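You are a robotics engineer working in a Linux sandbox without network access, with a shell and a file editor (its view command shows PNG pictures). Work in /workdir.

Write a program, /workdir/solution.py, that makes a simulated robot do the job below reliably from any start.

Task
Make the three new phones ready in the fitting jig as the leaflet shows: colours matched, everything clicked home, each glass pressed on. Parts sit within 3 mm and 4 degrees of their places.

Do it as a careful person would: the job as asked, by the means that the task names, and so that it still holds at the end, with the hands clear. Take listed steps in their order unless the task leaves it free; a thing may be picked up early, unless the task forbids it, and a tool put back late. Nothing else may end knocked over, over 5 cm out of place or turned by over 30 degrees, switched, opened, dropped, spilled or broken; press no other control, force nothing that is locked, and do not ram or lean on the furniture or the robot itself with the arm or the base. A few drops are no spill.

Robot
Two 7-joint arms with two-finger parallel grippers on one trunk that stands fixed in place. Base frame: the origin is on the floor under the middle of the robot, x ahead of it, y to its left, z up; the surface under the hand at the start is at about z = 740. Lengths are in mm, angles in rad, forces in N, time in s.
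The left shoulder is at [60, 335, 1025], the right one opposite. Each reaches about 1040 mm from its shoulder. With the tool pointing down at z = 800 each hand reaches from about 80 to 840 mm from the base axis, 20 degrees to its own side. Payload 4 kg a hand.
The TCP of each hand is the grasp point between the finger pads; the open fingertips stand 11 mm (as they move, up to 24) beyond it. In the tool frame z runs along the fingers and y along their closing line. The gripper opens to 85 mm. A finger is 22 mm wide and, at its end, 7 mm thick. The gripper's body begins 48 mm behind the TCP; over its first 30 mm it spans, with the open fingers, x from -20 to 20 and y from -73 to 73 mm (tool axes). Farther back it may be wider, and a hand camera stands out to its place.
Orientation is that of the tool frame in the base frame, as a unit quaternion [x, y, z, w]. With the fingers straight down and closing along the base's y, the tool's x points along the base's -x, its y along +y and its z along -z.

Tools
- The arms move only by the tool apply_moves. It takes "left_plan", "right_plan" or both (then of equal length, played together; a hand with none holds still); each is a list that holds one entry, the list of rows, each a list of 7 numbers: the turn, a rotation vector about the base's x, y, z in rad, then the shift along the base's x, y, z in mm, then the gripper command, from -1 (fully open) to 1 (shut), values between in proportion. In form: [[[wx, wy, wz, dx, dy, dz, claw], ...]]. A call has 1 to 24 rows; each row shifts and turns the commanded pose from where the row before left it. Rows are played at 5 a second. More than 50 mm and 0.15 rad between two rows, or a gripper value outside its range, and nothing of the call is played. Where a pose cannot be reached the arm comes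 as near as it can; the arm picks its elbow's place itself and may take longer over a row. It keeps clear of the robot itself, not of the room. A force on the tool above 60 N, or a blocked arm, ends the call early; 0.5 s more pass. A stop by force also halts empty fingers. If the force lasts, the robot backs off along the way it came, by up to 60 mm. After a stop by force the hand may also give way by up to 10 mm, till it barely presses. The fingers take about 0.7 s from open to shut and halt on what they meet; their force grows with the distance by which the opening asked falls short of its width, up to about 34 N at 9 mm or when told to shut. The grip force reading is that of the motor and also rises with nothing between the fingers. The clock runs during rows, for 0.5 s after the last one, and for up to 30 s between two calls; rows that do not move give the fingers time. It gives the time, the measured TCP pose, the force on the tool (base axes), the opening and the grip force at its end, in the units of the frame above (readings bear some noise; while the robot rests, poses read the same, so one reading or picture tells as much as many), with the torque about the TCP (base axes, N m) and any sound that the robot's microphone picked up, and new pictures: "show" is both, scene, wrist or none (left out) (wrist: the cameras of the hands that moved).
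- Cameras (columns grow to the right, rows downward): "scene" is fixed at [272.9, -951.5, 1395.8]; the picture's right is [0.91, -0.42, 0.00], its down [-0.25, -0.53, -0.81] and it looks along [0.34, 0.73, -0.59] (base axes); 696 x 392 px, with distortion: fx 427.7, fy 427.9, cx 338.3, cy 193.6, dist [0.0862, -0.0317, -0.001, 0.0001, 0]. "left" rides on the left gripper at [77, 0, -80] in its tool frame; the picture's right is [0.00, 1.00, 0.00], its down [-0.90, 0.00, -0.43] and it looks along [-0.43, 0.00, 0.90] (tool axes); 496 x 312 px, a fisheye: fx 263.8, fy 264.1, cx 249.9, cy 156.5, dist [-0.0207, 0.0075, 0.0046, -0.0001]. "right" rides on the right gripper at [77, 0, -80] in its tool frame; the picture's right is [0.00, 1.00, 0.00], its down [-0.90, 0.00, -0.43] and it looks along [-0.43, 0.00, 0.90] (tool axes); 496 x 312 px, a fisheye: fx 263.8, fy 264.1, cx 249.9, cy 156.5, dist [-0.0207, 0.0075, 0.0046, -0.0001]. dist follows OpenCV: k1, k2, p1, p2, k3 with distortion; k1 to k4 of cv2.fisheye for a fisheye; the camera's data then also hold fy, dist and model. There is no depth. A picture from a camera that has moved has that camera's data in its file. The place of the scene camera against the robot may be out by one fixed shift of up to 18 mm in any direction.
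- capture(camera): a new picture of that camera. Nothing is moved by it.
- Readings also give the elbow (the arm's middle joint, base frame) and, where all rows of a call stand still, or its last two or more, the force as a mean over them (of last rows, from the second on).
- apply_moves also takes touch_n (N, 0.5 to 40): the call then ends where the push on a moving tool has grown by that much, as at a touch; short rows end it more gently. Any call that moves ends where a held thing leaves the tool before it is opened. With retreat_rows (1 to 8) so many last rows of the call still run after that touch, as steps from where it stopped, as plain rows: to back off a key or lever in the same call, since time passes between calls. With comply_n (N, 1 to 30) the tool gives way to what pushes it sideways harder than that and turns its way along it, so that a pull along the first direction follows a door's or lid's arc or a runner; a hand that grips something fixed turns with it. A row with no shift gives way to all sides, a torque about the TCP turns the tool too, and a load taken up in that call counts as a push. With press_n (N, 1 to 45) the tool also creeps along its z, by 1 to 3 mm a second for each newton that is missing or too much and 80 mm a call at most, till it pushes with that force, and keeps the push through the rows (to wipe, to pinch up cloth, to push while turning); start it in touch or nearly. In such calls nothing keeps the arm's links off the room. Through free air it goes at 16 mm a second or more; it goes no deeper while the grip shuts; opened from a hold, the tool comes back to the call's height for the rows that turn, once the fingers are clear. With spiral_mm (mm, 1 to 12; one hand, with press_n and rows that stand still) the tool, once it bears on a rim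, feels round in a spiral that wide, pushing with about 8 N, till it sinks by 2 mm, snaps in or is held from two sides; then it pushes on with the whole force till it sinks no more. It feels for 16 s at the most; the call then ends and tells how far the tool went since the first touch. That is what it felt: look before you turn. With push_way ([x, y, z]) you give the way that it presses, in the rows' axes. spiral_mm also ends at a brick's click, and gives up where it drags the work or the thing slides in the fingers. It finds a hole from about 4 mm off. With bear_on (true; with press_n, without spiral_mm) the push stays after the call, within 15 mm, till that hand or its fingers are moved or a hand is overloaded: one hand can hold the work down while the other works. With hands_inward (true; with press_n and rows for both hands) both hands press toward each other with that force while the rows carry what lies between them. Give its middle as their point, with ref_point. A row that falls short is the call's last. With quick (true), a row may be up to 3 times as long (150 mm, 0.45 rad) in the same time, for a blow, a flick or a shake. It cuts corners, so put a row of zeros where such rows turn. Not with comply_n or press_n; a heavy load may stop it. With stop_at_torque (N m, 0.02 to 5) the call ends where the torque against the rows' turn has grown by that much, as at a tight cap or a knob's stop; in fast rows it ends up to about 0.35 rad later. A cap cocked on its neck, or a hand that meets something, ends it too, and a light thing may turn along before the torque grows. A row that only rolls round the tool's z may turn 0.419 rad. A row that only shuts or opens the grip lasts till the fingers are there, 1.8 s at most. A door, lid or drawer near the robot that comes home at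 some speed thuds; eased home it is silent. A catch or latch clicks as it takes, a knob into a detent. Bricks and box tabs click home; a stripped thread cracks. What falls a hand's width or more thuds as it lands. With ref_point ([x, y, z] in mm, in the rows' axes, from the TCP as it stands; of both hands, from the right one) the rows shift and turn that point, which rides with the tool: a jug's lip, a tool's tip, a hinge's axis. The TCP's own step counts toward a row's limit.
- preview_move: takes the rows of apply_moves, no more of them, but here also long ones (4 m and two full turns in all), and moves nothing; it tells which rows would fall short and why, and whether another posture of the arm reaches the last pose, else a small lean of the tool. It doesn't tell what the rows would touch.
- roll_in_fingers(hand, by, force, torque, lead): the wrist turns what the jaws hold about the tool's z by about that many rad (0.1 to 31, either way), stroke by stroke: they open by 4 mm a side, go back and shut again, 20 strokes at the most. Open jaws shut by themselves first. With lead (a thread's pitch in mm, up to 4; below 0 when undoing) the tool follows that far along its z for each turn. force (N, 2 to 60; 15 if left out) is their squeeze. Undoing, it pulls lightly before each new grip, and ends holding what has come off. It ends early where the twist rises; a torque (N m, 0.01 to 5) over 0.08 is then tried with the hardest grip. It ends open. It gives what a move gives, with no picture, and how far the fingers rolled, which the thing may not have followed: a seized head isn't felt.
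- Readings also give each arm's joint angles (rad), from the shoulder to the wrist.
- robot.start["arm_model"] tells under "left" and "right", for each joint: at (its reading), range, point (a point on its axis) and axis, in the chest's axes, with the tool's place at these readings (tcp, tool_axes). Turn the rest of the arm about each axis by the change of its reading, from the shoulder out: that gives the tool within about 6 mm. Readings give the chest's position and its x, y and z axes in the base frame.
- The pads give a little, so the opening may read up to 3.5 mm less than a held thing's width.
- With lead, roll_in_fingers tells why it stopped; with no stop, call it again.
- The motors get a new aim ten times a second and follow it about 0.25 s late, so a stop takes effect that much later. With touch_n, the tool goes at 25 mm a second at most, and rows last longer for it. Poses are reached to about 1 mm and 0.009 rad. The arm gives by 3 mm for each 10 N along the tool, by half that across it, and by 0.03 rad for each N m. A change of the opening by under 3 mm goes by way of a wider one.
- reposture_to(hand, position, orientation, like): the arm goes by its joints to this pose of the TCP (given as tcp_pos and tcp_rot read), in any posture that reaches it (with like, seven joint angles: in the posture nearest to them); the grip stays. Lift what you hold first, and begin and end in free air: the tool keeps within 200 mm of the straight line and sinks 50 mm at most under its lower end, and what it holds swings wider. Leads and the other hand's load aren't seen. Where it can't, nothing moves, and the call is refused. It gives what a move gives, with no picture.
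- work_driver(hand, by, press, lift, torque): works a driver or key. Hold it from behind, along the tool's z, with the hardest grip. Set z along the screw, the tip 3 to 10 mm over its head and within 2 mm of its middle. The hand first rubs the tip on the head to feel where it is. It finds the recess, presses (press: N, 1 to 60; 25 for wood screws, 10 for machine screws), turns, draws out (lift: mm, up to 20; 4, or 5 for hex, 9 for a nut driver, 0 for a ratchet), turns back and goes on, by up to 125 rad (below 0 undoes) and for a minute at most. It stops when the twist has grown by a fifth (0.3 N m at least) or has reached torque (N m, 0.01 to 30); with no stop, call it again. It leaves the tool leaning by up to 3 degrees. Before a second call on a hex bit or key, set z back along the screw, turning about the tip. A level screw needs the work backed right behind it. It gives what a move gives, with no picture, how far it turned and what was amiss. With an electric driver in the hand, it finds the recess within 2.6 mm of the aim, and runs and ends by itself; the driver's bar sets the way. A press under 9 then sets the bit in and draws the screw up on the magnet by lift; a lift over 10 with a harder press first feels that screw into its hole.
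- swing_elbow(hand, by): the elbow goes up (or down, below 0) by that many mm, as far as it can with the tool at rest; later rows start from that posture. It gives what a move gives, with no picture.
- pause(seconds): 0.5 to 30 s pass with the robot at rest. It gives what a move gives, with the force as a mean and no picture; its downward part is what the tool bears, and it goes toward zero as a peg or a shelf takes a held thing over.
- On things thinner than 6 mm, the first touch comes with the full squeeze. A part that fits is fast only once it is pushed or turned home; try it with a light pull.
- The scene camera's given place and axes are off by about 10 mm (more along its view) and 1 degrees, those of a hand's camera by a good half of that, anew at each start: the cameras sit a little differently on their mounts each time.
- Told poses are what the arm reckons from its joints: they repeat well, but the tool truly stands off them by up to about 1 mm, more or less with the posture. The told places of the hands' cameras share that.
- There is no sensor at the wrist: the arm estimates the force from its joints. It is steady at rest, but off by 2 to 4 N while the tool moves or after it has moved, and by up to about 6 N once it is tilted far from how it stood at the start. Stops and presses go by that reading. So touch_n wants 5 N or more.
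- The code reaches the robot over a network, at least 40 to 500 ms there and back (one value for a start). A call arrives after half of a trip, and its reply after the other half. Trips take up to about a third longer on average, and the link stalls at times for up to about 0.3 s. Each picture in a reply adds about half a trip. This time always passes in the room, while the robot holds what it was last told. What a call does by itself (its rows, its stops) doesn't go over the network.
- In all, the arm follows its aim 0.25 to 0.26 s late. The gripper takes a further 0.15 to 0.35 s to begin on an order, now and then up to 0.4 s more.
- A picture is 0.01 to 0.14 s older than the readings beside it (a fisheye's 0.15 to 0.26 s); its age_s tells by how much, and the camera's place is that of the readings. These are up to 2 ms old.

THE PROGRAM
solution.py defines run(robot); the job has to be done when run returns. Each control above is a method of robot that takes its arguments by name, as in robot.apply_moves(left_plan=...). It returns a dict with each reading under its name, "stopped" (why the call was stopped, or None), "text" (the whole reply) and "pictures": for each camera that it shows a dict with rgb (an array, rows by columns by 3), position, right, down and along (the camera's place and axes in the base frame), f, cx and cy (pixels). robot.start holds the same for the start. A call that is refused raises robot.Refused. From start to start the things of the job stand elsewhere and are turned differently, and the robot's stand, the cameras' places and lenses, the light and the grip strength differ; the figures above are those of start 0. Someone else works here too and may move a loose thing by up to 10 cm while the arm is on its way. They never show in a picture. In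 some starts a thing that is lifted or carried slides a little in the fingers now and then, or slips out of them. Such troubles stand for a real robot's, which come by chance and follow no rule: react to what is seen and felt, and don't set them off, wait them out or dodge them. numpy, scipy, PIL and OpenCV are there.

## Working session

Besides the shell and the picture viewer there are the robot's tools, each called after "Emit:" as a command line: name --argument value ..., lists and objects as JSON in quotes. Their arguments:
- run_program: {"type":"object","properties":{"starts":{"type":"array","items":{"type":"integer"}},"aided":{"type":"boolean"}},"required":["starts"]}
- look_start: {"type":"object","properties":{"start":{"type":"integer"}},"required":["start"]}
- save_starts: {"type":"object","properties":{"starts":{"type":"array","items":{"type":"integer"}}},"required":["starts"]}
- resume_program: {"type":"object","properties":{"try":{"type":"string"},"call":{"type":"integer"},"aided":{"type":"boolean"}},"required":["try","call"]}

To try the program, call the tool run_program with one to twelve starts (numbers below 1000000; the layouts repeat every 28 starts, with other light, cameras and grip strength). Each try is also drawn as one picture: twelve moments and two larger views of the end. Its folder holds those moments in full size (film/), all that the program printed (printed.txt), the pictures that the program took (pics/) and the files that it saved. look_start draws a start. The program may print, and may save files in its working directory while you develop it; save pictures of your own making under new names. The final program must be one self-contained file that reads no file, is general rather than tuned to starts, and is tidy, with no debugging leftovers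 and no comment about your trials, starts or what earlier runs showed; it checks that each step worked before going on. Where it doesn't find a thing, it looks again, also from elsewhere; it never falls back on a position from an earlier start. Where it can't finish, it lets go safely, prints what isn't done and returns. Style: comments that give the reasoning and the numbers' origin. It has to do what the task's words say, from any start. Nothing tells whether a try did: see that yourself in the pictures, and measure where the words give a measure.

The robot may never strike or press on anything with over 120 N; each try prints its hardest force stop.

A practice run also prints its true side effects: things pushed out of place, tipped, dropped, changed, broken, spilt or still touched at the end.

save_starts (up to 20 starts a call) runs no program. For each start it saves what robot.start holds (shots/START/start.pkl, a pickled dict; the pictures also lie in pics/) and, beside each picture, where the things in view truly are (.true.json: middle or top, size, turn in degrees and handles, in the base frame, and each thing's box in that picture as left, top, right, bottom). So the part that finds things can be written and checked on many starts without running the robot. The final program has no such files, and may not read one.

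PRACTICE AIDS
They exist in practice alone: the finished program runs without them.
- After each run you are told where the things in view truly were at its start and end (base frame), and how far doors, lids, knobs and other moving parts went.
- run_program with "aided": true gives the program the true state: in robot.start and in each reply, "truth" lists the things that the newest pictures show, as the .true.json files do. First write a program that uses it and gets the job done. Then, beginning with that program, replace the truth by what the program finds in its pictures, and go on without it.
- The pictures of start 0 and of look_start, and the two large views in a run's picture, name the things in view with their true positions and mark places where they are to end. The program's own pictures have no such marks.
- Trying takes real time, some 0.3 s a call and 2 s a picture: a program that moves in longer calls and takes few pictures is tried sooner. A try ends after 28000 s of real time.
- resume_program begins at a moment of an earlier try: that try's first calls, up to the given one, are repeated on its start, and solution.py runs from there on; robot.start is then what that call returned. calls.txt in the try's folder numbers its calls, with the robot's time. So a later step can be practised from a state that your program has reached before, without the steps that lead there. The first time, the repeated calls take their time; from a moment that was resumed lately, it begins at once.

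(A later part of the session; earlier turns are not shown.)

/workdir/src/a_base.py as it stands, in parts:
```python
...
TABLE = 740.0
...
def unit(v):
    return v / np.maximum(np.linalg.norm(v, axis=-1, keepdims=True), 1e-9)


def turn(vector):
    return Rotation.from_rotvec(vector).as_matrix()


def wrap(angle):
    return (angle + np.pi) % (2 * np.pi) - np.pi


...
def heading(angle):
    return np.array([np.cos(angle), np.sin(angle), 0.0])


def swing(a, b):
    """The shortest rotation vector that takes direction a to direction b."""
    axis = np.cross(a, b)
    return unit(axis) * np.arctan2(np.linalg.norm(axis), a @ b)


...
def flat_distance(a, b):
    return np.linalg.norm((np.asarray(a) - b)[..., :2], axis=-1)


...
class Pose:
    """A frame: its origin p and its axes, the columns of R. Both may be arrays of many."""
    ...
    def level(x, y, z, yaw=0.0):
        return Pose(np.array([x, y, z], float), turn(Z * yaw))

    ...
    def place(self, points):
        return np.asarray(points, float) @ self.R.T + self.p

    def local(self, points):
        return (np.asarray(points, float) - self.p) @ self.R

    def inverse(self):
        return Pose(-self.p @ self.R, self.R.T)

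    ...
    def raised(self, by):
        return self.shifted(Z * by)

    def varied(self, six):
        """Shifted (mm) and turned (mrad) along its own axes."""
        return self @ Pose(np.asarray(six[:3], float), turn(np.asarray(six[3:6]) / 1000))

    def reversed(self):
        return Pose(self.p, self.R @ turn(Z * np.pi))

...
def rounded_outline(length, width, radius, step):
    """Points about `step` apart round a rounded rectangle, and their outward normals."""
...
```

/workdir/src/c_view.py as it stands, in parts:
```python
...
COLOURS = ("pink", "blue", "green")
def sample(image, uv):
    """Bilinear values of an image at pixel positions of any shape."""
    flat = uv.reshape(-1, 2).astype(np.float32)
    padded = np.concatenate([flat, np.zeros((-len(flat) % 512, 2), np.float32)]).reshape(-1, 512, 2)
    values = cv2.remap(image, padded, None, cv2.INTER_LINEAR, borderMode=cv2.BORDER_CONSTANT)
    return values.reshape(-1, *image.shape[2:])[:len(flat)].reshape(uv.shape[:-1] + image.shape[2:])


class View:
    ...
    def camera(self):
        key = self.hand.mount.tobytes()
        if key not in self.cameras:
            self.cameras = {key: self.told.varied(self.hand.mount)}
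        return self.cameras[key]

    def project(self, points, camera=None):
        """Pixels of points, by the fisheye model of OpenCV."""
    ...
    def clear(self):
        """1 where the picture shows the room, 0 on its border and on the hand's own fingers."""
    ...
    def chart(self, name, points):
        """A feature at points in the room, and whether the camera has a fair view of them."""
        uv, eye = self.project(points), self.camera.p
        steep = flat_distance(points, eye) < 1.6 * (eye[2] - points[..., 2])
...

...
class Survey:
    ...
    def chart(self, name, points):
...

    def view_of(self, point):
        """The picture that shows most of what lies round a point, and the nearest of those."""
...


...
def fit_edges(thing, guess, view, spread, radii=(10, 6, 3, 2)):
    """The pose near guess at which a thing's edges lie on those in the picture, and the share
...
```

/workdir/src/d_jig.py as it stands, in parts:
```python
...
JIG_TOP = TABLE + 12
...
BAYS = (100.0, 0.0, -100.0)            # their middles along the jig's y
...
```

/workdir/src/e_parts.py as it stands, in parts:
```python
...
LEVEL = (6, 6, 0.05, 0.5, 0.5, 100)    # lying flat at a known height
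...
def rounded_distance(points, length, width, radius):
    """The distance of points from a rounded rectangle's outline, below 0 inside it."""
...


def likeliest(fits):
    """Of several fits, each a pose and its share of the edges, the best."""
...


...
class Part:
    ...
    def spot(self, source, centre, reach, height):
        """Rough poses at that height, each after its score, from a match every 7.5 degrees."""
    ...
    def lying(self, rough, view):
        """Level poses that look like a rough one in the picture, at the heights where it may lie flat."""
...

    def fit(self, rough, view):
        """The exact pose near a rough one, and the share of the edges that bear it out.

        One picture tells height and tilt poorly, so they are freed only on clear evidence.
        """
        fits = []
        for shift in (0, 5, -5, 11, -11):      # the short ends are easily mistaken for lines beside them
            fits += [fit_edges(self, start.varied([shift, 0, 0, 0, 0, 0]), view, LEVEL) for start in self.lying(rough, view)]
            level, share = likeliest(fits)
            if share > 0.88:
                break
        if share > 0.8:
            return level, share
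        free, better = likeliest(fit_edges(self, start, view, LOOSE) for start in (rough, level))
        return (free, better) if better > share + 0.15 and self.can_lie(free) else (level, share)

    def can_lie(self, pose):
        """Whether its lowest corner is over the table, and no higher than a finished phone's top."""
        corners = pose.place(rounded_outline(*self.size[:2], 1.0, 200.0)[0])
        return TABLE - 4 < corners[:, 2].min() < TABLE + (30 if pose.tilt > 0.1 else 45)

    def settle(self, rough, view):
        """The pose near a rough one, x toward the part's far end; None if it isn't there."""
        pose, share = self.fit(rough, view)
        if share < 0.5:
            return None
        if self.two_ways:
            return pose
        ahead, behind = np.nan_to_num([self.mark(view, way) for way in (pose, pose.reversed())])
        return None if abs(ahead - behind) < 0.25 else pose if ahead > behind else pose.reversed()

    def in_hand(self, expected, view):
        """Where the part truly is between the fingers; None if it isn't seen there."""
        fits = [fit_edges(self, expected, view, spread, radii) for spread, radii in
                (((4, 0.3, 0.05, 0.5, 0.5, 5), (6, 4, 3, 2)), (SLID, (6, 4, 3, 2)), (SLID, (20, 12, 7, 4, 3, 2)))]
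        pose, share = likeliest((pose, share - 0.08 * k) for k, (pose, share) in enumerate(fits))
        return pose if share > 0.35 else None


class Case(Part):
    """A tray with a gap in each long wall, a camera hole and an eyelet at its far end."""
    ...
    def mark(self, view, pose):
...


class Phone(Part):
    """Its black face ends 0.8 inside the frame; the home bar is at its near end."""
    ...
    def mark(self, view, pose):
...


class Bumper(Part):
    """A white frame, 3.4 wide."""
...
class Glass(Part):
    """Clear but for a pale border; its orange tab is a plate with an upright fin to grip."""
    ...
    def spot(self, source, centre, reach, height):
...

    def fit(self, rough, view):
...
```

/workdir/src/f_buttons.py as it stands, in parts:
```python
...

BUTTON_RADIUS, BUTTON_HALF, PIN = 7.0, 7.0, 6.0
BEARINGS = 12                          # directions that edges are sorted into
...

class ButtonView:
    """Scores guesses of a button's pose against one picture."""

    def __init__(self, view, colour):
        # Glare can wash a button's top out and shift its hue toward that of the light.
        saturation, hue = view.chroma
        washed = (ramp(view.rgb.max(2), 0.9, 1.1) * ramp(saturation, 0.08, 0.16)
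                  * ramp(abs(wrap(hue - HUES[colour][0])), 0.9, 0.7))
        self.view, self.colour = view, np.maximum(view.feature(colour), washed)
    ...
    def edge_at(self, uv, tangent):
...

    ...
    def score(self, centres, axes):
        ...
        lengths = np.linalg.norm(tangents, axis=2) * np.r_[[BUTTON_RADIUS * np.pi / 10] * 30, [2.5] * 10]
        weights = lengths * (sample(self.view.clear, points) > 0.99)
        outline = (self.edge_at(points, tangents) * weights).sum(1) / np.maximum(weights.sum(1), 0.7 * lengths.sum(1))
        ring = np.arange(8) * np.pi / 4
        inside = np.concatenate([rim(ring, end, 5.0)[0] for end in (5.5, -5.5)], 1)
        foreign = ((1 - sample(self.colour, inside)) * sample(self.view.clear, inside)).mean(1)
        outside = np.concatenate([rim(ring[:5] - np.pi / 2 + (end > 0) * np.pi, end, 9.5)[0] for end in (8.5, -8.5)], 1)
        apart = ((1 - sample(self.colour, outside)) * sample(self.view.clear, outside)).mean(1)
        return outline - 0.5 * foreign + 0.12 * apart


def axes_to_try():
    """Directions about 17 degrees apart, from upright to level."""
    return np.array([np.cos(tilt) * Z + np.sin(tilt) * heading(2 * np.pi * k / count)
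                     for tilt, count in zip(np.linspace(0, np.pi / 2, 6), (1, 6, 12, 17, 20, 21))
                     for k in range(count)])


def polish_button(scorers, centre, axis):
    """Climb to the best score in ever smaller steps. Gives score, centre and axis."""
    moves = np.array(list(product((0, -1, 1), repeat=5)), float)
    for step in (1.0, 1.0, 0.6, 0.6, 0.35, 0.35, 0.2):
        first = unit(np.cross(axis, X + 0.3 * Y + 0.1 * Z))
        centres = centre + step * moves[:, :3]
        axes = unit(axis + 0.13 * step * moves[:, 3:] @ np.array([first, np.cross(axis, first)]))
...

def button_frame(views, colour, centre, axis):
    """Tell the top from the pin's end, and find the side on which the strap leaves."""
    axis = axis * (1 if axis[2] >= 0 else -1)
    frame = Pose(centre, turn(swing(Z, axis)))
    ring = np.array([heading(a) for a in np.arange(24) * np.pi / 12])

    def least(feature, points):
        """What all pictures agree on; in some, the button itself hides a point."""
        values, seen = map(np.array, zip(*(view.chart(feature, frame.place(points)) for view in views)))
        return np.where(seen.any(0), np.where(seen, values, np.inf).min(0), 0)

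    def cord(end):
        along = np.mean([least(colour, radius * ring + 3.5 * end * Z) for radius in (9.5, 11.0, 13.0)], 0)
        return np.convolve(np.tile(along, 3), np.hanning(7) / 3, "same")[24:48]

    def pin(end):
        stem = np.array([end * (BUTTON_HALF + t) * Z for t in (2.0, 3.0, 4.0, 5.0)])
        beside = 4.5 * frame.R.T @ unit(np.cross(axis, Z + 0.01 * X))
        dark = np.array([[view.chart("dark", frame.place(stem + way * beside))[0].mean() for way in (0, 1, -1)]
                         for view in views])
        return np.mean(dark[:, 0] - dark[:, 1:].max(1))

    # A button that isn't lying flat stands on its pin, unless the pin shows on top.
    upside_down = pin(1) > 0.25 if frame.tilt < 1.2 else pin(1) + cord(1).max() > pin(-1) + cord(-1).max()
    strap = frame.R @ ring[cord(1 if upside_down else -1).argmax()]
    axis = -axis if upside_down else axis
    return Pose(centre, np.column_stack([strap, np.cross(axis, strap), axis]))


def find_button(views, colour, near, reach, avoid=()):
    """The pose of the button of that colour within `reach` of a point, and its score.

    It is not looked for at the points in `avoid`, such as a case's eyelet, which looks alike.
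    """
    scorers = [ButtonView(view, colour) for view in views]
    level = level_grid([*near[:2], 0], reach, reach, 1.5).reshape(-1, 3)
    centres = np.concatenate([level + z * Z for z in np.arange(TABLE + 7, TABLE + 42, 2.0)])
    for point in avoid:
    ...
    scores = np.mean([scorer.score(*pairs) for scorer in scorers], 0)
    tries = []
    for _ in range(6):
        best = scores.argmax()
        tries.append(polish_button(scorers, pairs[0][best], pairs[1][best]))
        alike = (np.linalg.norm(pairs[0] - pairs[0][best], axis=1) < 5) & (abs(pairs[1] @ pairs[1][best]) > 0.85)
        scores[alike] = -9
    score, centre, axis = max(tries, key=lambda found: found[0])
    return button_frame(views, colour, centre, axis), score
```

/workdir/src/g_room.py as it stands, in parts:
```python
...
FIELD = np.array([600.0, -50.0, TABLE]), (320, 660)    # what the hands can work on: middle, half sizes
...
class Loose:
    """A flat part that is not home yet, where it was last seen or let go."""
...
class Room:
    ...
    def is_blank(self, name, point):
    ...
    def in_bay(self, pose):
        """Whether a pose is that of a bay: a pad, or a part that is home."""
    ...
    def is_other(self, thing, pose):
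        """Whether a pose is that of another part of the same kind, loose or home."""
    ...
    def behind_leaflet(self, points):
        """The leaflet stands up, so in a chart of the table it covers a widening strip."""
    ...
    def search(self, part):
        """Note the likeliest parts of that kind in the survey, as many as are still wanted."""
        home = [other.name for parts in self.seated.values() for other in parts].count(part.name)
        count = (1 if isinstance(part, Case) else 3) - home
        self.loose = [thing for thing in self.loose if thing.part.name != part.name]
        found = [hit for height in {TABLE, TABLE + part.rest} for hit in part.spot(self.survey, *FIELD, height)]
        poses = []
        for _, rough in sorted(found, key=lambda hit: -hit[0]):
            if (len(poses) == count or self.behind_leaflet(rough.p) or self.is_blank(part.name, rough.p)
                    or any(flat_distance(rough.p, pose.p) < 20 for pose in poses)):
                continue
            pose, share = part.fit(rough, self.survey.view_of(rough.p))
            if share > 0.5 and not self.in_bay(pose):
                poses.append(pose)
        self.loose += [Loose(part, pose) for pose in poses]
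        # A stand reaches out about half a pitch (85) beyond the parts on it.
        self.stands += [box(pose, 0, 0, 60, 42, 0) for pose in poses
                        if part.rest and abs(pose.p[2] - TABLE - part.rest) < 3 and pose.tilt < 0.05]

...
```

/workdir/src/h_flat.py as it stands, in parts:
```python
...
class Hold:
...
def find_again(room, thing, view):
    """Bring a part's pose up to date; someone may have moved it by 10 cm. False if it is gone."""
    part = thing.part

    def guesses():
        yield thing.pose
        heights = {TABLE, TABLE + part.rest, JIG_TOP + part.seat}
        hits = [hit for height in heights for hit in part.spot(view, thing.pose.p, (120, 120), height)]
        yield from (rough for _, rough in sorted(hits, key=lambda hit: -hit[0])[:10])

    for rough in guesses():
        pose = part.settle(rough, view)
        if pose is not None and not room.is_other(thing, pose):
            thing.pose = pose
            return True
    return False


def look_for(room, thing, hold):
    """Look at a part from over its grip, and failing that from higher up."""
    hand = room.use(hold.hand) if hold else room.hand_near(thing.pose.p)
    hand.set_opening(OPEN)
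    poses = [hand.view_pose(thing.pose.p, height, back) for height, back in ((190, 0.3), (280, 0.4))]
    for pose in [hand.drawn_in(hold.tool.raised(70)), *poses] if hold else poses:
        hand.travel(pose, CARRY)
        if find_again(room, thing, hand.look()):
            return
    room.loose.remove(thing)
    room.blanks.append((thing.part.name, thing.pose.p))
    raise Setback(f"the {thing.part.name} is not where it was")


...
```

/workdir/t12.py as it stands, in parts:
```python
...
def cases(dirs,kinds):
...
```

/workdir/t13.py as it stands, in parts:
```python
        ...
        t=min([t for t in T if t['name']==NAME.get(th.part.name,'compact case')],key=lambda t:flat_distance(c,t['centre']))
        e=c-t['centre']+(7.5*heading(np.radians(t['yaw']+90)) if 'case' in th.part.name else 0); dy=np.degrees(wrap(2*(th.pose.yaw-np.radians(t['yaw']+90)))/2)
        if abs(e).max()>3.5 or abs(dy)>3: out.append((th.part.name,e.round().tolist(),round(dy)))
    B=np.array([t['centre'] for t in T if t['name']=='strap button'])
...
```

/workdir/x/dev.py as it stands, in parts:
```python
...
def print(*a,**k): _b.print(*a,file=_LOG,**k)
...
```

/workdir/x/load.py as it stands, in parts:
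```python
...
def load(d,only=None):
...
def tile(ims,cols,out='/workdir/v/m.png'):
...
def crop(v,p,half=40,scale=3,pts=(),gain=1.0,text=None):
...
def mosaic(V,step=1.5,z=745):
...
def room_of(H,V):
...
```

```bash
cd /workdir; cat > t8.py <<'EOF'
exec(open('x/load.py').read())
ims=[]
for d in ['runs/016_start29','runs/013_start45','runs/013_start43']:
    H,V=load(d); room=room_of(H,V); part=Phone()
    T=list({(t['name'],tuple(t['centre'])):t for v in V[:24] for t in v.truth if 'phone' in t['name']}.values()); C=np.array([t['centre'] for t in T])
    found=sorted([h for z in (TABLE,TABLE+11) for h in part.spot(room.survey,*FIELD,z)],key=lambda h:-h[0])
    print(d)
    for s,r in found[:10]:
        v=room.survey.view_of(r.p); p,sh=part.fit(r,v); print('  %.2f'%s,r.p,'d %.0f'%flat_distance(C,r.p).min(),'->',p.p,'%.2f'%sh,'d %.0f'%flat_distance(C,p.p).min(),'tilt %.0f'%np.degrees(p.tilt))
    c=C.mean(0); v=room.survey.view_of(c); ims.append(crop(v,c,150,1.6,gain=1.8))
tile(ims,3)
H,V=load('runs/013_start32'); room=room_of(H,V)
for part in [Case(c) for c in COLOURS]+[Phone(),Bumper(),Glass()]: room.search(part)
print([t.part.name for t in room.loose])
EOF
python3 t8.py
```

```text
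runs/016_start29
  1.00 [762. 236. 751.] d 1 -> [762.9 235.2 751. ] 1.00 d 1 tilt 0
  0.99 [762. 144. 751.] d 3 -> [762.7 146.4 751. ] 0.93 d 1 tilt 0
  0.97 [768. 142. 740.] d 8 -> [762.7 146.4 751. ] 0.93 d 1 tilt 0
  0.94 [768. 238. 740.] d 7 -> [762.9 235.2 751. ] 1.00 d 1 tilt 0
  0.76 [762. 336. 751.] d 13 -> [748.3 337.8 784.9] 0.76 d 20 tilt 14
  0.76 [ 510. -258.  740.] d 477 -> [ 507.7 -258.4  740. ] 0.91 d 479 tilt 0
  0.72 [768. 332. 740.] d 11 -> [748.4 337.7 784.7] 0.76 d 20 tilt 14
  0.70 [ 952. -208.  751.] d 403 -> [ 967.5 -204.8  740. ] 0.54 d 407 tilt 0
  0.70 [ 958. -236.  740.] d 430 -> [ 958.9 -237.1  740. ] 0.46 d 432 tilt 0
  0.69 [ 444. -426.  740.] d 655 -> [ 443.4 -426.3  740. ] 0.85 d 656 tilt 0
runs/013_start45
  1.25 [712. 236. 751.] d 1 -> [711.6 234.8 751. ] 1.00 d 0 tilt 0
  1.17 [714. 236. 740.] d 2 -> [711.6 234.8 751. ] 1.00 d 0 tilt 0
  1.11 [712. 146. 751.] d 1 -> [711.7 146.6 751. ] 0.99 d 0 tilt 0
  1.07 [716. 142. 740.] d 6 -> [711.7 146.6 751. ] 0.99 d 0 tilt 0
  0.85 [716. 330. 740.] d 8 -> [711.8 335.1 751. ] 0.56 d 12 tilt 0
  0.84 [680. 268. 751.] d 46 -> [677.9 279.5 768.2] 0.56 d 55 tilt 1
  0.82 [712. 320. 751.] d 3 -> [711.8 322.8 751. ] 1.00 d 0 tilt 0
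  0.82 [680. 178. 751.] d 45 -> [677.8 185.5 770.3] 0.55 d 52 tilt 3
  0.80 [682. 268. 740.] d 45 -> [678.4 266.8 766.7] 0.56 d 46 tilt 3
  0.76 [682. 174. 740.] d 40 -> [678.2 185.1 768.9] 0.55 d 51 tilt 4
runs/013_start43
  1.21 [724. 228. 751.] d 1 -> [724.2 227.6 751. ] 0.99 d 1 tilt 0
  1.12 [728. 230. 740.] d 5 -> [724.2 227.6 751. ] 0.99 d 1 tilt 0
  1.03 [722. 138. 751.] d 3 -> [721.9 139.1 751. ] 1.00 d 2 tilt 0
  0.96 [726. 136. 740.] d 7 -> [721.9 139.1 751. ] 1.00 d 2 tilt 0
  0.92 [730. 324. 740.] d 9 -> [718.6 328.4 780.6] 0.70 d 14 tilt 16
  0.83 [726. 328. 751.] d 12 -> [718.3 328.8 781.6] 0.71 d 14 tilt 17
  0.80 [692. 260. 751.] d 45 -> [694.6 260.6 751. ] 0.43 d 43 tilt 0
  0.76 [690. 170. 751.] d 42 -> [689.1 177.8 767.2] 0.57 d 49 tilt 2
  0.76 [694. 260. 740.] d 43 -> [694.6 260.6 751. ] 0.43 d 43 tilt 0
  0.76 [ 508. -412.  740.] d 591 -> [ 507.4 -409.9  740. ] 1.00 d 590 tilt 0
['pink case', 'blue case', 'green case', 'phone', 'phone', 'phone', 'bumper', 'bumper', 'bumper', 'glass', 'glass']
```

View /workdir/v/m.png

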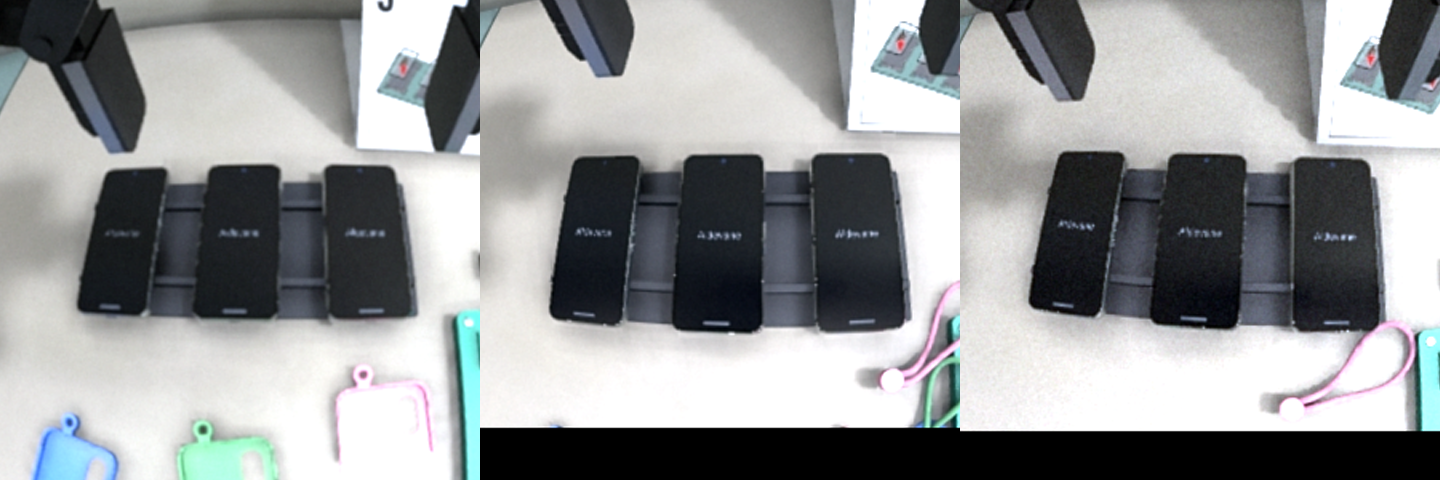

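```bash
cd /workdir; python3 - <<'EOF'
s=open('src/e_parts.py').read()
old=s[s.index('        for shift in (0, 5, -5, 11, -11):'):s.index('            level, share = likeliest(fits)')]
new='''        for x, y in ((0, 0), (5, 0), (-5, 0), (0, 11), (0, -11), (11, 0), (-11, 0)):    # past look-alike edges
            fits += [fit_edges(self, start.varied([x, y, 0, 0, 0, 0]), view, LEVEL) for start in self.lying(rough, view)]
'''
s=s.replace(old,new)
old=s[s.index('    def settle(self'):s.index('    def in_hand(self')]
new='''    def settle(self, rough, view):
        """As fit, with x toward the part's far end. A thing without its marks counts for half."""
        pose, share = self.fit(rough, view)
        if self.two_ways:
            return pose, share
        ahead, behind = np.nan_to_num([self.mark(view, way) for way in (pose, pose.reversed())])
        return pose if ahead > behind else pose.reversed(), share * (1 if abs(ahead - behind) > 0.25 else 0.49)

'''
s=s.replace(old,new)
open('src/e_parts.py','w').write(s)

s=open('src/g_room.py').read()
old=s[s.index('        found = [hit for height in {TABLE'):s.index('        self.loose += [Loose(part, pose)')]
new='''        found = [hit for height in {TABLE, TABLE + part.rest} for hit in part.spot(self.survey, *FIELD, height)]
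        roughs = [rough for _, rough in sorted(found, key=lambda hit: -hit[0])
                  if not self.behind_leaflet(rough.p) and not self.is_blank(part.name, rough.p)]
        fits = [part.settle(rough, self.survey.view_of(rough.p)) for rough in roughs[:14]]
        poses = []
        for pose, share in sorted(fits, key=lambda fit: -fit[1]):
            if (len(poses) < count and share > 0.3 and not self.in_bay(pose)
                    and all(flat_distance(pose.p, other.p) > 20 for other in poses)):
                poses.append(pose)
'''
s=s.replace(old,new)
open('src/g_room.py','w').write(s)

s=open('src/h_flat.py').read()
old=s[s.index('    part = thing.part\n\n    def guesses():'):s.index('def look_for(')]
new='''    part = thing.part
    fits = [part.settle(thing.pose, view)]
    if fits[0][1] < 0.75 or room.is_other(thing, fits[0][0]):
        hits = [hit for height in {TABLE, TABLE + part.rest, JIG_TOP + part.seat}
                for hit in part.spot(view, thing.pose.p, (120, 120), height)]
        fits += [part.settle(rough, view) for _, rough in sorted(hits, key=lambda hit: -hit[0])[:10]]
    fits = [(pose, share) for pose, share in fits if share > 0.5 and not room.is_other(thing, pose)]
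    if fits:
        thing.pose = likeliest(fits)[0]
    return bool(fits)


'''
s=s.replace(old,new)
open('src/h_flat.py','w').write(s)
EOF
sed -i "s/e=c-t\['centre'\]+(7.5\*heading(np.radians(t\['yaw'\]+90)) if 'case' in th.part.name else 0)/e=c-t['centre']+(7.5*th.pose.R[:,0] if 'case' in th.part.name else 0)/; s/if abs(e).max()>3.5 or/if abs(e[:2]).max()>4.5 or abs(e[2])>9 or/" t13.py
(python3 t13.py 0 > /tmp/a.txt 2>&1 &  python3 t13.py 1 > /tmp/b.txt 2>&1; wait); cat /tmp/a.txt /tmp/b.txt | cut -c1-150
cat > t8.py <<'EOF'
exec(open('x/load.py').read())
H,V=load('runs/013_start32'); room=room_of(H,V); part=Glass()
T=list({(t['name'],tuple(t['centre'])):t for v in V[:24] for t in v.truth if 'glass' in t['name']}.values()); print(T)
for s,r in part.spot(room.survey,*FIELD,748): print(s,r.p,part.settle(r,room.survey.view_of(r.p))[1])
cv2.imwrite('v/m.png',mosaic(room.survey.views))
EOF
python3 t8.py
```

```text
012_start28 12 [] [[(2, 825)], [(3, 1199)], [(29, 693), (1, 121)]] 51s
013_start31 12 [] [[(5, 979)], [(5, 1078)], [(2, 847)]] 51s
013_start34 12 [] [[(2, 847)], [(6, 495)], [(3, 1188)]] 49s
013_start38 12 [('blue case', [-14.0, 0.0, 0.0], 1), ('glass', [5.0, -1.0, -7.0], 2)] [[(4, 1001)], [(5, 1056), (263, 110)], [(2, 286)]] 53s
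013_start45 12 [] [[(2, 858)], [(2, 605)], [(8, 594)]] 46s
013_start47 12 [] [[(0, 649)], [(7, 561)], [(81, 352), (6, 319)]] 46s
016_start29 12 [] [[(5, 517)], [(3, 1243)], [(5, 517)]] 45s
016_start35 12 [] [[(2, 759)], [(5, 1254)], [(4, 935)]] 45s
016_start37 12 [] [[(4, 913)], [(3, 1364)], [(2, 979)]] 45s
013_start29 12 [('glass', [4.0, -0.0, -8.0], -4)] [[(7, 616)], [(5, 1166)], [(5, 506)]] 48s
013_start32 11 [] [[], [(1, 1287)], [(3, 1089)]] 48s
013_start36 12 [] [[(3, 946)], [(2, 1199)], [(9, 836)]] 47s
013_start43 12 [] [[(3, 935)], [(6, 803)], [(9, 638)]] 49s
013_start46 12 [] [[(84, 253), (28, 209)], [(1, 1067)], [(5, 451)]] 48s
016_start28 12 [] [[(2, 858)], [(3, 1188)], [(29, 704)]] 45s
016_start30 12 [] [[(1, 924)], [(3, 1243)], [(12, 792)]] 44s
016_start36 12 [] [[(3, 1023)], [(3, 1265)], [(10, 781)]] 44s
[{'name': 'screen glass', 'centre': [769.0, -238.0, 757.0], 'size': [52.0, 117.0, 19.0], 'yaw': -92.0, 'tilt': 0, 'foot_top_z': [748.0, 767.0]}, {'name': 'screen glass', 'centre': [766.0, -318.0, 757.0], 'size': [52.0, 117.0, 19.0], 'yaw': -92.0, 'tilt': 0, 'foot_top_z': [748.0, 767.0]}, {'name': 'screen glass', 'centre': [818.0, -442.0, 757.0], 'size': [52.0, 117.0, 19.0], 'yaw': 36.0, 'tilt': 8, 'foot_top_z': [740.0, 774.0]}, {'name': 'glass stand', 'centre': [766.0, -318.0, 744.0], 'size': [240.0, 128.0, 8.0], 'yaw': -92.0, 'tilt': 0, 'foot_top_z': [740.0, 748.0]}]
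-0.18725679198068565 [ 765.1 -317.2  748. ] 1.0
-0.21167115015197296 [ 767.6 -237.8  748. ] 1.0
-0.18725679198068565 [ 817.5 -441.3  748. ] 0.0
```

View /workdir/v/m.png

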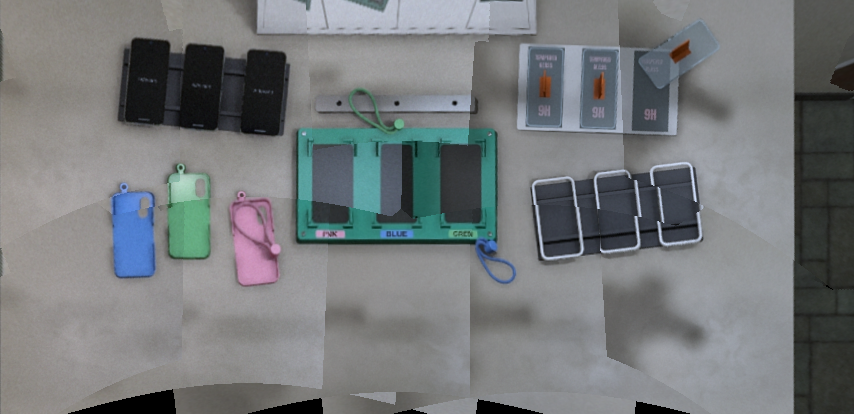

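```bash
cd /workdir; python3 - <<'EOF'
s=open('src/e_parts.py').read()
old=s[s.index('    def can_lie(self'):s.index('    def settle(self')]
new='''    def can_lie(self, pose):
        """Whether it is over the table, with its lowest corner no higher than a finished phone."""
        corners = pose.place(rounded_outline(*self.size[:2], 1.0, 200.0)[0])
        return pose.p[2] > TABLE - 6 and corners[:, 2].min() < TABLE + 28

'''
s=s.replace(old,new)
open('src/e_parts.py','w').write(s)
EOF
cat > t8.py <<'EOF'
exec(open('x/load.py').read())
import json
for n in range(20):
    T={}
    for f in glob.glob(f'shots/{n}/pics/*.true.json'):
        j=json.load(open(f)); j=j if isinstance(j,list) else j.get('things',j)
        for t in j: T[(t['name'],tuple(t['centre']))]=t
    T=list(T.values()); out=[]
    def pose(t): return Pose.level(*t['centre'],np.radians(t['yaw']+90))
    flats=[t for t in T if t['name'] in('compact case','compact phone','front bumper')]
    for t in flats:
        P=pose(t)
        if 'case' in t['name']: P=P.varied([-7.5,0,0,0,0,0])
        best=[]
        for spot in ((-27,27) if 'case' in t['name'] else (0,)):
            g=99
            pts=P.place([[spot+x,y*t['size'][0]/2,0] for x in(-11,0,11) for y in(1,-1)])
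            for o in T:
                if o is t or 'size' not in o or 'yaw' not in o or any(k in o['name'] for k in('rest','stand','strap','tray')): continue
                d=rounded_distance(pose(o).local(pts),o['size'][1],o['size'][0],1).min()
                if d<g: g,who=d,o['name']
            best.append(g)
        if max(best)<22: out.append((t['name'][-6:],np.round(best).tolist(),who))
    print(n,out,[(t['centre'],t['tilt']) for t in T if t['name']=='strap button' and t['tilt']>65],[(t['centre'],t['tilt']) for t in T if 'glass'==t['name'][-5:] and np.hypot(t['centre'][0]-60,abs(t['centre'][1])-335)>735],[t['tilt'] for t in flats if t['tilt']>1])
print(sorted({t['name'] for t in T}))
EOF
python3 t8.py
```

```text
0 [] [] [] []
1 [] [] [] []
2 [] [] [] []
3 [] [([434.0, 175.0, 747.0], 90)] [] []
4 [('t case', [21.0, 22.0], 'compact case')] [] [([818.0, -442.0, 757.0], 8)] []
5 [] [([526.0, -106.0, 747.0], 90)] [([845.0, -361.0, 754.0], 6)] []
6 [] [] [] []
7 [] [] [] []
8 [] [] [([792.0, -437.0, 755.0], 5)] []
9 [] [] [] []
10 [] [] [([838.0, -535.0, 756.0], 7)] []
11 [] [] [([785.0, -458.0, 757.0], 0)] []
12 [] [] [([802.0, -482.0, 754.0], 10)] []
13 [] [] [] []
14 [] [] [] []
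15 [] [] [] []
16 [] [([488.0, -67.0, 747.0], 90)] [([805.0, -563.0, 757.0], 0)] []
17 [] [] [] []
18 [] [([650.0, 251.0, 747.0], 90)] [([830.0, -487.0, 749.0], 0)] []
19 [] [] [([810.0, -529.0, 754.0], 11)] []
['compact case', 'compact phone', 'front bumper', 'hand strap', 'screen glass', 'strap button']
```

```bash
cd /workdir; grep -ho "heard: [a-z, ]*" runs/01[4-9]_*/log.txt runs/02*/log.txt | sort | uniq -c; grep -h ">>.*heard" runs/016_*/log.txt | grep -v "\['heard: [a-z]*'\]" | cut -c1-200 | head; cat > t8.py <<'EOF'
exec(open('t12.py').read().split("if __name__")[0])
seen=set(); R=[]
def gen():
    yield from cases(sorted(glob.glob('runs/016_*')),['screen glass'])
for d,v,by,t,part in gen():
    if by!='lies_at': continue
    b=[o for o in v.truth if o['name']=='front bumper' and flat_distance(o['centre'],t['centre'])<20]
    if not b: continue
    b=b[0]; key=(d,tuple(t['centre']),tuple(b['centre']),t['yaw'],t['tilt'])
    if key in seen: continue
    seen.add(key)
    y=min(BAYS,key=lambda y:abs(v.hand.jig.p[1]+y-t['centre'][1]))
    B,sb=fit_edges(Bumper(),v.hand.jig@Pose.level(0,y,7),v,LEVEL)
    G,sg=part.fit(B.raised(2.8),v)
    if G.R[0,0]<0: G=G.reversed()
    r=B.inverse()@G
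    R.append((t['tilt'],t['foot_top_z'][1],d[-2:],v.n,'%.2f %.2f'%(sb,sg),r.p.round(1).tolist(),'yaw %.1f'%np.degrees(r.yaw),'true',(np.array(t['centre'])-b['centre']).tolist(),(t['yaw']-b['yaw']+90)%180-90,b['foot_top_z']))
for r in sorted(R)[::2]: print(*r)
EOF
python3 t8.py
```

```text
     28 heard: pop
      4 heard: pop, pop
      1 heard: popheard
    108 heard: snap
      7 heard: snapheard
      >> r t 625.5 [572.9 -15.9 777.8] ['heard: snap', 'TOUCH']
      >> r t 984.1 [572.1 -15.8 788.5] ['the right tool went since the first touch: [0.4, -0.7, -1.4]', 'heard: pop']
      >> r t 1081.4 [ 570.5 -114.4  795.9] ['the right tool went since the first touch: [-2.7, 0.6, -1.2]', 'heard: pop, pop']
      >> r t 1710.6 [ 571.6 -213.4  791.5] ['the right tool went since the first touch: [0.4, 1.9, -1.3]', 'heard: pop']
      >> r t 1750.5 [644.5  -3.6 791. ] ['heard: snap', 'TOUCH']
      >> r t 1827.8 [ 648.  -104.3  797.2] ['heard: snap', 'TOUCH']
      >> r t 566.9 [623.5  35.2 777.9] ['heard: snap', 'TOUCH']
      >> r t 1165.3 [622.8 -63.1 789.4] ['the right tool went since the first touch: [1.0, 0.7, -1.5]', 'heard: pop', 'stopped in row 5 (right hand): it sank and bears again, or is held from two sides
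      >> r t 1264.1 [699.5 -52.2 792.6] ['heard: snap', 'TOUCH']
      >> r t 1313.2 [ 695.3 -153.6  793.1] ['heard: snap', 'TOUCH']
0 780.0 37 105 0.70 0.99 [-1.1, -0.4, 2.8] yaw -0.9 true [0.0, 0.0, 9.0] -1.0 [759.0, 764.0]
0 781.0 28 88 0.72 1.00 [-0.5, 0.0, 2.8] yaw 0.7 true [0.0, 1.0, 9.0] 0.0 [759.0, 764.0]
0 781.0 28 95 0.66 1.00 [-1.1, -0.1, 2.8] yaw 0.3 true [-1.0, 0.0, 9.0] 0.0 [759.0, 764.0]
0 781.0 28 108 0.76 1.00 [-1.7, 1.7, 2.8] yaw 0.3 true [-1.0, 2.0, 9.0] 0.0 [759.0, 765.0]
0 781.0 28 131 0.65 1.00 [-1.5, -0.0, 2.8] yaw 0.7 true [-1.0, 0.0, 9.0] 0.0 [759.0, 764.0]
0 781.0 28 140 0.64 0.99 [-1.2, 0.4, 2.8] yaw 0.7 true [0.0, 1.0, 9.0] 0.0 [759.0, 764.0]
0 781.0 28 159 0.82 1.00 [0.2, 1.2, 2.8] yaw 0.9 true [1.0, 1.0, 9.0] 0.0 [759.0, 764.0]
0 781.0 29 88 0.82 0.99 [0.4, 0.8, 2.8] yaw 0.2 true [0.0, 0.0, 9.0] 0.0 [759.0, 764.0]
0 781.0 29 90 0.75 0.99 [0.5, 0.8, 2.8] yaw -0.2 true [1.0, 0.0, 9.0] 0.0 [759.0, 764.0]
0 781.0 29 101 0.73 0.99 [-0.8, 0.2, 2.8] yaw -0.4 true [0.0, 0.0, 9.0] 0.0 [759.0, 764.0]
0 781.0 29 108 0.75 0.99 [0.5, -1.1, 2.8] yaw -0.0 true [1.0, -1.0, 9.0] 0.0 [759.0, 764.0]
0 781.0 29 114 0.78 1.09 [-0.3, 0.0, 2.8] yaw 0.2 true [0.0, 0.0, 9.0] -1.0 [759.0, 764.0]
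0 781.0 29 121 0.79 0.99 [-0.9, 1.0, 2.8] yaw 0.0 true [-1.0, 1.0, 9.0] 0.0 [759.0, 764.0]
0 781.0 29 135 0.81 0.99 [-0.4, 0.7, 2.8] yaw -0.3 true [0.0, 1.0, 9.0] 0.0 [759.0, 764.0]
0 781.0 29 143 0.70 0.99 [-1.0, 0.1, 2.8] yaw -0.1 true [-1.0, 1.0, 9.0] 0.0 [759.0, 764.0]
0 781.0 30 90 0.82 1.11 [-0.2, -0.9, 2.8] yaw -0.1 true [0.0, 0.0, 9.0] 0.0 [759.0, 764.0]
0 781.0 30 97 0.83 0.99 [0.9, 1.2, 2.8] yaw 0.3 true [1.0, 1.0, 9.0] 0.0 [759.0, 764.0]
0 781.0 30 115 0.67 1.07 [-1.1, 0.5, 2.8] yaw 0.2 true [-1.0, 0.0, 9.0] 0.0 [759.0, 764.0]
0 781.0 30 123 0.76 1.00 [-0.6, -0.8, 2.8] yaw 0.1 true [-1.0, -1.0, 9.0] 0.0 [759.0, 764.0]
0 781.0 30 130 0.82 0.99 [0.2, -0.8, 2.8] yaw 0.2 true [1.0, -1.0, 9.0] 0.0 [759.0, 764.0]
0 781.0 30 136 0.71 1.05 [-1.0, -0.2, 2.8] yaw -0.3 true [-1.0, 0.0, 9.0] 0.0 [759.0, 764.0]
0 781.0 30 147 0.74 0.99 [-0.7, -0.2, 2.8] yaw 0.7 true [0.0, 0.0, 9.0] 1.0 [759.0, 764.0]
0 781.0 30 168 0.79 0.99 [-0.8, -0.5, 2.8] yaw 0.7 true [0.0, 0.0, 9.0] 0.0 [759.0, 764.0]
0 781.0 30 176 0.67 1.00 [-1.0, -0.3, 2.8] yaw -0.2 true [-1.0, -1.0, 9.0] 0.0 [759.0, 764.0]
0 781.0 30 183 0.66 1.00 [-0.7, -0.0, 2.8] yaw 0.5 true [-1.0, 0.0, 9.0] 0.0 [759.0, 764.0]
0 781.0 35 88 0.75 0.99 [0.3, 0.5, 2.8] yaw -0.1 true [1.0, 1.0, 9.0] 0.0 [759.0, 764.0]
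0 781.0 35 99 0.87 1.00 [0.5, 1.1, 2.8] yaw -0.1 true [1.0, 1.0, 9.0] 0.0 [759.0, 764.0]
0 781.0 36 121 0.78 1.00 [-0.6, -1.0, 2.8] yaw 0.1 true [0.0, -1.0, 9.0] 0.0 [759.0, 764.0]
0 781.0 36 131 0.76 1.00 [-1.1, 1.0, 2.8] yaw 0.0 true [-1.0, 1.0, 9.0] 0.0 [759.0, 764.0]
0 781.0 36 146 0.81 1.00 [-0.2, -1.0, 2.8] yaw 0.0 true [0.0, 0.0, 9.0] 0.0 [759.0, 764.0]
0 781.0 36 169 0.77 0.99 [-0.5, -0.2, 2.8] yaw 0.2 true [0.0, 0.0, 9.0] 0.0 [759.0, 764.0]
0 781.0 36 201 0.77 1.00 [-0.6, 0.4, 2.8] yaw 0.9 true [0.0, 1.0, 9.0] 0.0 [759.0, 764.0]
0 781.0 36 214 0.68 1.01 [-1.1, -0.3, 2.8] yaw -0.1 true [-1.0, 0.0, 9.0] 0.0 [759.0, 764.0]
0 781.0 36 228 0.66 0.99 [-1.1, -0.0, 2.8] yaw 0.3 true [0.0, 0.0, 9.0] 0.0 [759.0, 764.0]
0 781.0 36 235 0.78 1.00 [-0.2, 0.1, 2.8] yaw 0.0 true [0.0, 0.0, 9.0] 0.0 [759.0, 764.0]
0 781.0 36 237 0.65 1.00 [-0.2, 0.1, 2.8] yaw -0.3 true [0.0, 1.0, 9.0] -1.0 [759.0, 764.0]
0 781.0 36 243 0.73 1.00 [0.4, 0.8, 2.8] yaw 0.3 true [1.0, 1.0, 9.0] 0.0 [759.0, 764.0]
0 781.0 37 86 0.72 0.99 [0.5, 0.3, 2.8] yaw -0.1 true [1.0, 1.0, 9.0] 0.0 [759.0, 764.0]
0 781.0 37 94 0.68 1.00 [-0.8, 0.1, 2.8] yaw 0.5 true [0.0, 0.0, 9.0] 1.0 [759.0, 764.0]
0 781.0 37 112 0.87 1.00 [1.4, -2.8, 2.8] yaw -0.6 true [2.0, -2.0, 8.0] -1.0 [760.0, 765.0]
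0 781.0 37 120 0.64 0.97 [0.3, 5.4, 2.8] yaw -0.4 true [-7.0, 17.0, 7.0] 1.0 [756.0, 772.0]
0 786.0 28 127 0.41 0.99 [3.7, 4.1, 2.8] yaw -0.1 true [4.0, -1.0, 11.0] -16.0 [762.0, 767.0]
3 785.0 28 84 0.90 1.00 [3.2, 4.4, 2.8] yaw 1.1 true [3.0, 4.0, 11.0] 2.0 [759.0, 764.0]
```

```bash
cd /workdir; cat > x/mkbtn.py <<'EOF'
# collects button view triples with truth and the fitted cylinder -> x/btn.pkl
exec(open('x/load.py').read())
out=[]
for d in sum((sorted(glob.glob(p)) for p in sys.argv[2:]),[]):
    H,V=load(d); i=0; last=None
    while i<len(V):
        v=V[i]
        if isinstance(v.tag,tuple) and v.tag[0]=='button' and v.tag[2]==0:
            c=np.array(v.tag[1]); idx=[i,i+1,i+2 if V[i+2].chart('pink',c[None]-10*X)[1][0] else i+3]; i+=3
        elif 'views_round' in v.by and i+2<len(V): idx=[i,i+1,i+2]; c=V[i+2].camera.p*[1,1,0]+[7,0,750]; i+=3
        else: i+=1; continue
        W=[V[k] for k in idx]; ts=[t for t in W[2].truth if t['name']=='strap button' and flat_distance(t['centre'],c)<45]
        for t in ts:
            c=np.array(t['centre'],float)
            if (d,tuple(c))==last: continue
            last=(d,tuple(c))
            col=max(COLOURS,key=lambda k:sum(w.chart(k,c[None]+[0,0,1])[0][0] for w in W))
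            P,s=find_button(W,col,c,12)
            if P is not None: out.append(dict(d=d,idx=idx,t=t,col=col,p=P.p,R=P.R,s=s))
pickle.dump(out,open(sys.argv[1],'wb')); print(len(out))
EOF
(python3 x/mkbtn.py /tmp/b1.pkl 'runs/01[23]_*' 'runs/014_*' 'runs/016_start2*' & python3 x/mkbtn.py /tmp/b2.pkl 'runs/016_start3*'; wait); python3 - <<'EOF'
import pickle,numpy as np
B=pickle.load(open('/tmp/b1.pkl','rb'))+pickle.load(open('/tmp/b2.pkl','rb')); pickle.dump(B,open('/workdir/x/btn.pkl','wb'))
for b in B:
    if b['t']['tilt']>60: print(b['d'][-11:],b['idx'],b['col'],b['t']['centre'],b['t']['tilt'],b['t']['yaw'],'s %.2f'%b['s'],'est tilt %.0f'%np.degrees(np.arccos(b['R'][2,2])),'along %.1f'%((np.array(b['t']['centre'])-b['p'])@b['R'][:,2]))
print(np.histogram([b['t']['tilt'] for b in B],[0,5,20,40,60,120,181])[0])
EOF
```

```text
51
62
013_start31 [30, 31, 32] blue [434.0, 175.0, 747.0] 90 -48.0 s 0.63 est tilt 85 along -3.0
013_start46 [30, 31, 32] green [650.0, 251.0, 747.0] 90 88.0 s 0.43 est tilt 87 along -3.8
013_start46 [38, 39, 40] blue [769.0, 118.0, 747.0] 90 -126.0 s 0.52 est tilt 83 along -3.2
016_start36 [28, 29, 30] pink [686.0, 71.0, 757.0] 91 -143.0 s 0.49 est tilt 86 along 2.7
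016_start36 [32, 33, 34] pink [411.0, 68.0, 747.0] 90 86.0 s 0.47 est tilt 89 along -3.6
016_start36 [36, 37, 38] pink [426.0, 62.0, 747.0] 90 -88.0 s 0.55 est tilt 86 along 2.6
016_start36 [40, 41, 42] pink [414.0, 67.0, 747.0] 90 81.0 s 0.48 est tilt 89 along -3.0
016_start36 [44, 45, 46] pink [420.0, 55.0, 747.0] 90 -64.0 s 0.52 est tilt 87 along 2.9
016_start36 [48, 49, 50] pink [424.0, 42.0, 750.0] 176 -8.0 s 0.54 est tilt 171 along -3.3
016_start36 [55, 56, 57] pink [418.0, 43.0, 751.0] 174 -11.0 s 0.50 est tilt 2 along 2.8
016_start36 [59, 60, 61] pink [696.0, 69.0, 760.0] 180 110.0 s 0.51 est tilt 174 along -2.9
016_start36 [257, 258, 259] pink [696.0, 69.0, 760.0] 180 110.0 s 0.53 est tilt 176 along -1.5
[64 21  0 16  8  4]
```

```bash
cd /workdir; python3 - <<'EOF'
s=open('src/f_buttons.py').read()
old=s[s.index('def button_frame('):s.index('def find_button(')]
new='''def button_frame(scorers, centre, axis):
    """Tell the top from the pin's end, and find the side on which the strap leaves."""
    ring = np.array([heading(a) for a in np.arange(24) * np.pi / 12])

    def reading(axis):
        frame = Pose(centre, turn(swing(Z, axis)))
        # A cord must show in all pictures; in some, the button itself stands in for it.
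        root = frame.place([radius * ring - 3 * Z for radius in (9.0, 10.5, 12.0)])
        pixels = [scorer.view.project(root) for scorer in scorers]
        cord = np.min([np.maximum(sample(scorer.colour, uv), 1 - sample(scorer.view.clear, uv))
                       for scorer, uv in zip(scorers, pixels)], 0).mean(0)
        hidden = np.min([hides(frame, scorer.view.camera.p, root) for scorer in scorers], 0).mean(0)
        cord = np.convolve(np.tile(cord * (1 - 0.7 * hidden), 3), np.hanning(5) / 2, "same")[24:48]
        strap = frame.R @ ring[cord.argmax()]
        pin = np.mean([scorer.pin(frame) for scorer in scorers])
        DBG.append((pin, cord.max()))
        return Pose(centre, np.column_stack([strap, np.cross(axis, strap), axis])), pin + 0.3 * cord.max() + 0.05 * axis[2]

    return likeliest([reading(axis), reading(-axis)])[0]


DBG=[]
'''
s=s.replace(old,new)
s=s.replace("button_frame(views, colour, centre, axis), score","button_frame(scorers, centre, axis), score")
s=s.replace('''class ButtonView:''','''def hides(button, eye, points):
    """Whether a button's cylinder lies between the points and the eye; with -eye, behind them."""
    way = unit(eye - points)[..., None, :] * np.arange(1.0, 30, 1.5)[:, None]
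    x, y, z = np.moveaxis(button.local(points[..., None, :] + way), -1, 0)
    return ((np.hypot(x, y) < BUTTON_RADIUS) & (abs(z) < BUTTON_HALF)).any(-1)


class ButtonView:''')
s=s.replace('''        return outline - 0.5 * foreign + 0.12 * apart
''','''        return outline - 0.5 * foreign + 0.12 * apart

    def pin(self, button):
        """How much speaks for a pin at the foot of that pose, or, below 0, against it.

        The pin is bare metal, light or dark by turns; it has an outline, and lacks the colour.
        """
        axis, eye = button.R[:, 2], self.view.camera.p
        side = PIN_RADIUS * unit(np.cross(axis, eye - button.p))
        stem = button.p - (BUTTON_HALF + np.linspace(1, PIN - 0.5, 6))[:, None] * axis
        uv = self.view.project(np.array([stem, stem + side, stem - side, stem + axis]))
        shown = ~hides(button, eye, stem) * sample(self.view.clear, uv[0])
        outline = np.mean([self.edge_at(edge, uv[3] - uv[0]) for edge in uv[1:3]], 0)
        before_face = hides(button, 2 * button.p - eye, stem)
        return np.mean(shown * (outline - 0.25 + before_face * (0.5 - sample(self.colour, uv[0]))))
''')
s=s.replace("BUTTON_RADIUS, BUTTON_HALF, PIN = 7.0, 7.0, 6.0","BUTTON_RADIUS, BUTTON_HALF, PIN, PIN_RADIUS = 7.0, 7.0, 6.0, 2.3")
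open('src/f_buttons.py','w').write(s)
EOF
cat > t14.py <<'EOF'
exec(open('x/load.py').read())
B=pickle.load(open('x/btn.pkl','rb')); cache_={}; ims=[]; bad=0
np.set_printoptions(precision=2)
def bpts(P):
    a=np.arange(24)*np.pi/12; r=np.stack([np.cos(a),np.sin(a),0*a],1)*7
    return [(P.place(r[::2]+7*Z),(0,255,255)),(P.place([[0,0,-13]]),(255,255,255)),(P.place([[9,0,-3],[12,0,-3]]),(0,0,0))]
for b in B:
    if b['d'] not in cache_: cache_={b['d']:load(b['d'])[1]}
    W=[cache_[b['d']][k] for k in b['idx']]; t=b['t']; a=b['R'][:,2]
    if 60<t['tilt']<120: a=a*(-1 if (np.array(t['centre'])-b['p'])@a>0 else 1)
    else: a=a*np.sign(a[2])*(1 if t['tilt']<90 else -1)
    DBG.clear(); P=button_frame([ButtonView(w,b['col']) for w in W],b['p'],a); ok=P.R[:,2]@a>0; bad+=not ok
    D=np.array(DBG); m=D[0]-D[1]
    sy=np.degrees(wrap(P.yaw-np.radians(t['yaw']+90)))
    if not ok or t['tilt']>60 or m[0]<0.15 or (t['tilt']<20 and abs(sy)>25):
        print(b['d'][-11:],b['idx'][0],b['col'],t['tilt'],'ok' if ok else 'BAD','pin',D[:,0],'cord',D[:,1],'strap %.0f'%sy)
        ims.append(crop(W[0],b['p'],30,2.3,bpts(P),text=f"{b['d'][-2:]}/{b['idx'][0]}"))
print(bad,len(B)); tile(ims,10)
EOF
python3 t14.py
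```

```text
013_start31 30 blue 90 ok pin [ 0.   -0.17] cord [1.   0.92] strap 111
013_start31 46 green 16 ok pin [ 0.   -0.74] cord [0.65 0.71] strap -94
013_start32 30 pink 5 ok pin [ 0.   -0.71] cord [1. 1.] strap 26
013_start46 30 green 90 ok pin [-0.01 -0.18] cord [0.85 0.87] strap 94
013_start46 38 blue 90 ok pin [ 0.03 -0.16] cord [1.   0.85] strap -98
016_start36 28 pink 91 ok pin [ 0.03 -0.14] cord [1.   0.94] strap 91
016_start36 32 pink 90 ok pin [ 0.08 -0.17] cord [1.   0.85] strap 87
016_start36 36 pink 90 ok pin [ 0.   -0.19] cord [0.99 1.  ] strap 87
016_start36 40 pink 90 ok pin [ 0.09 -0.17] cord [1.  0.8] strap 86
016_start36 44 pink 90 ok pin [ 0.07 -0.21] cord [1. 1.] strap 99
016_start36 48 pink 176 ok pin [0.49 0.  ] cord [0.81 0.56] strap 150
016_start36 55 pink 174 ok pin [0.5 0. ] cord [0.88 0.65] strap 165
016_start36 59 pink 180 ok pin [0.54 0.  ] cord [0.86 0.81] strap 178
016_start36 257 pink 180 ok pin [0.62 0.  ] cord [0.79 0.89] strap 179
0 113
```

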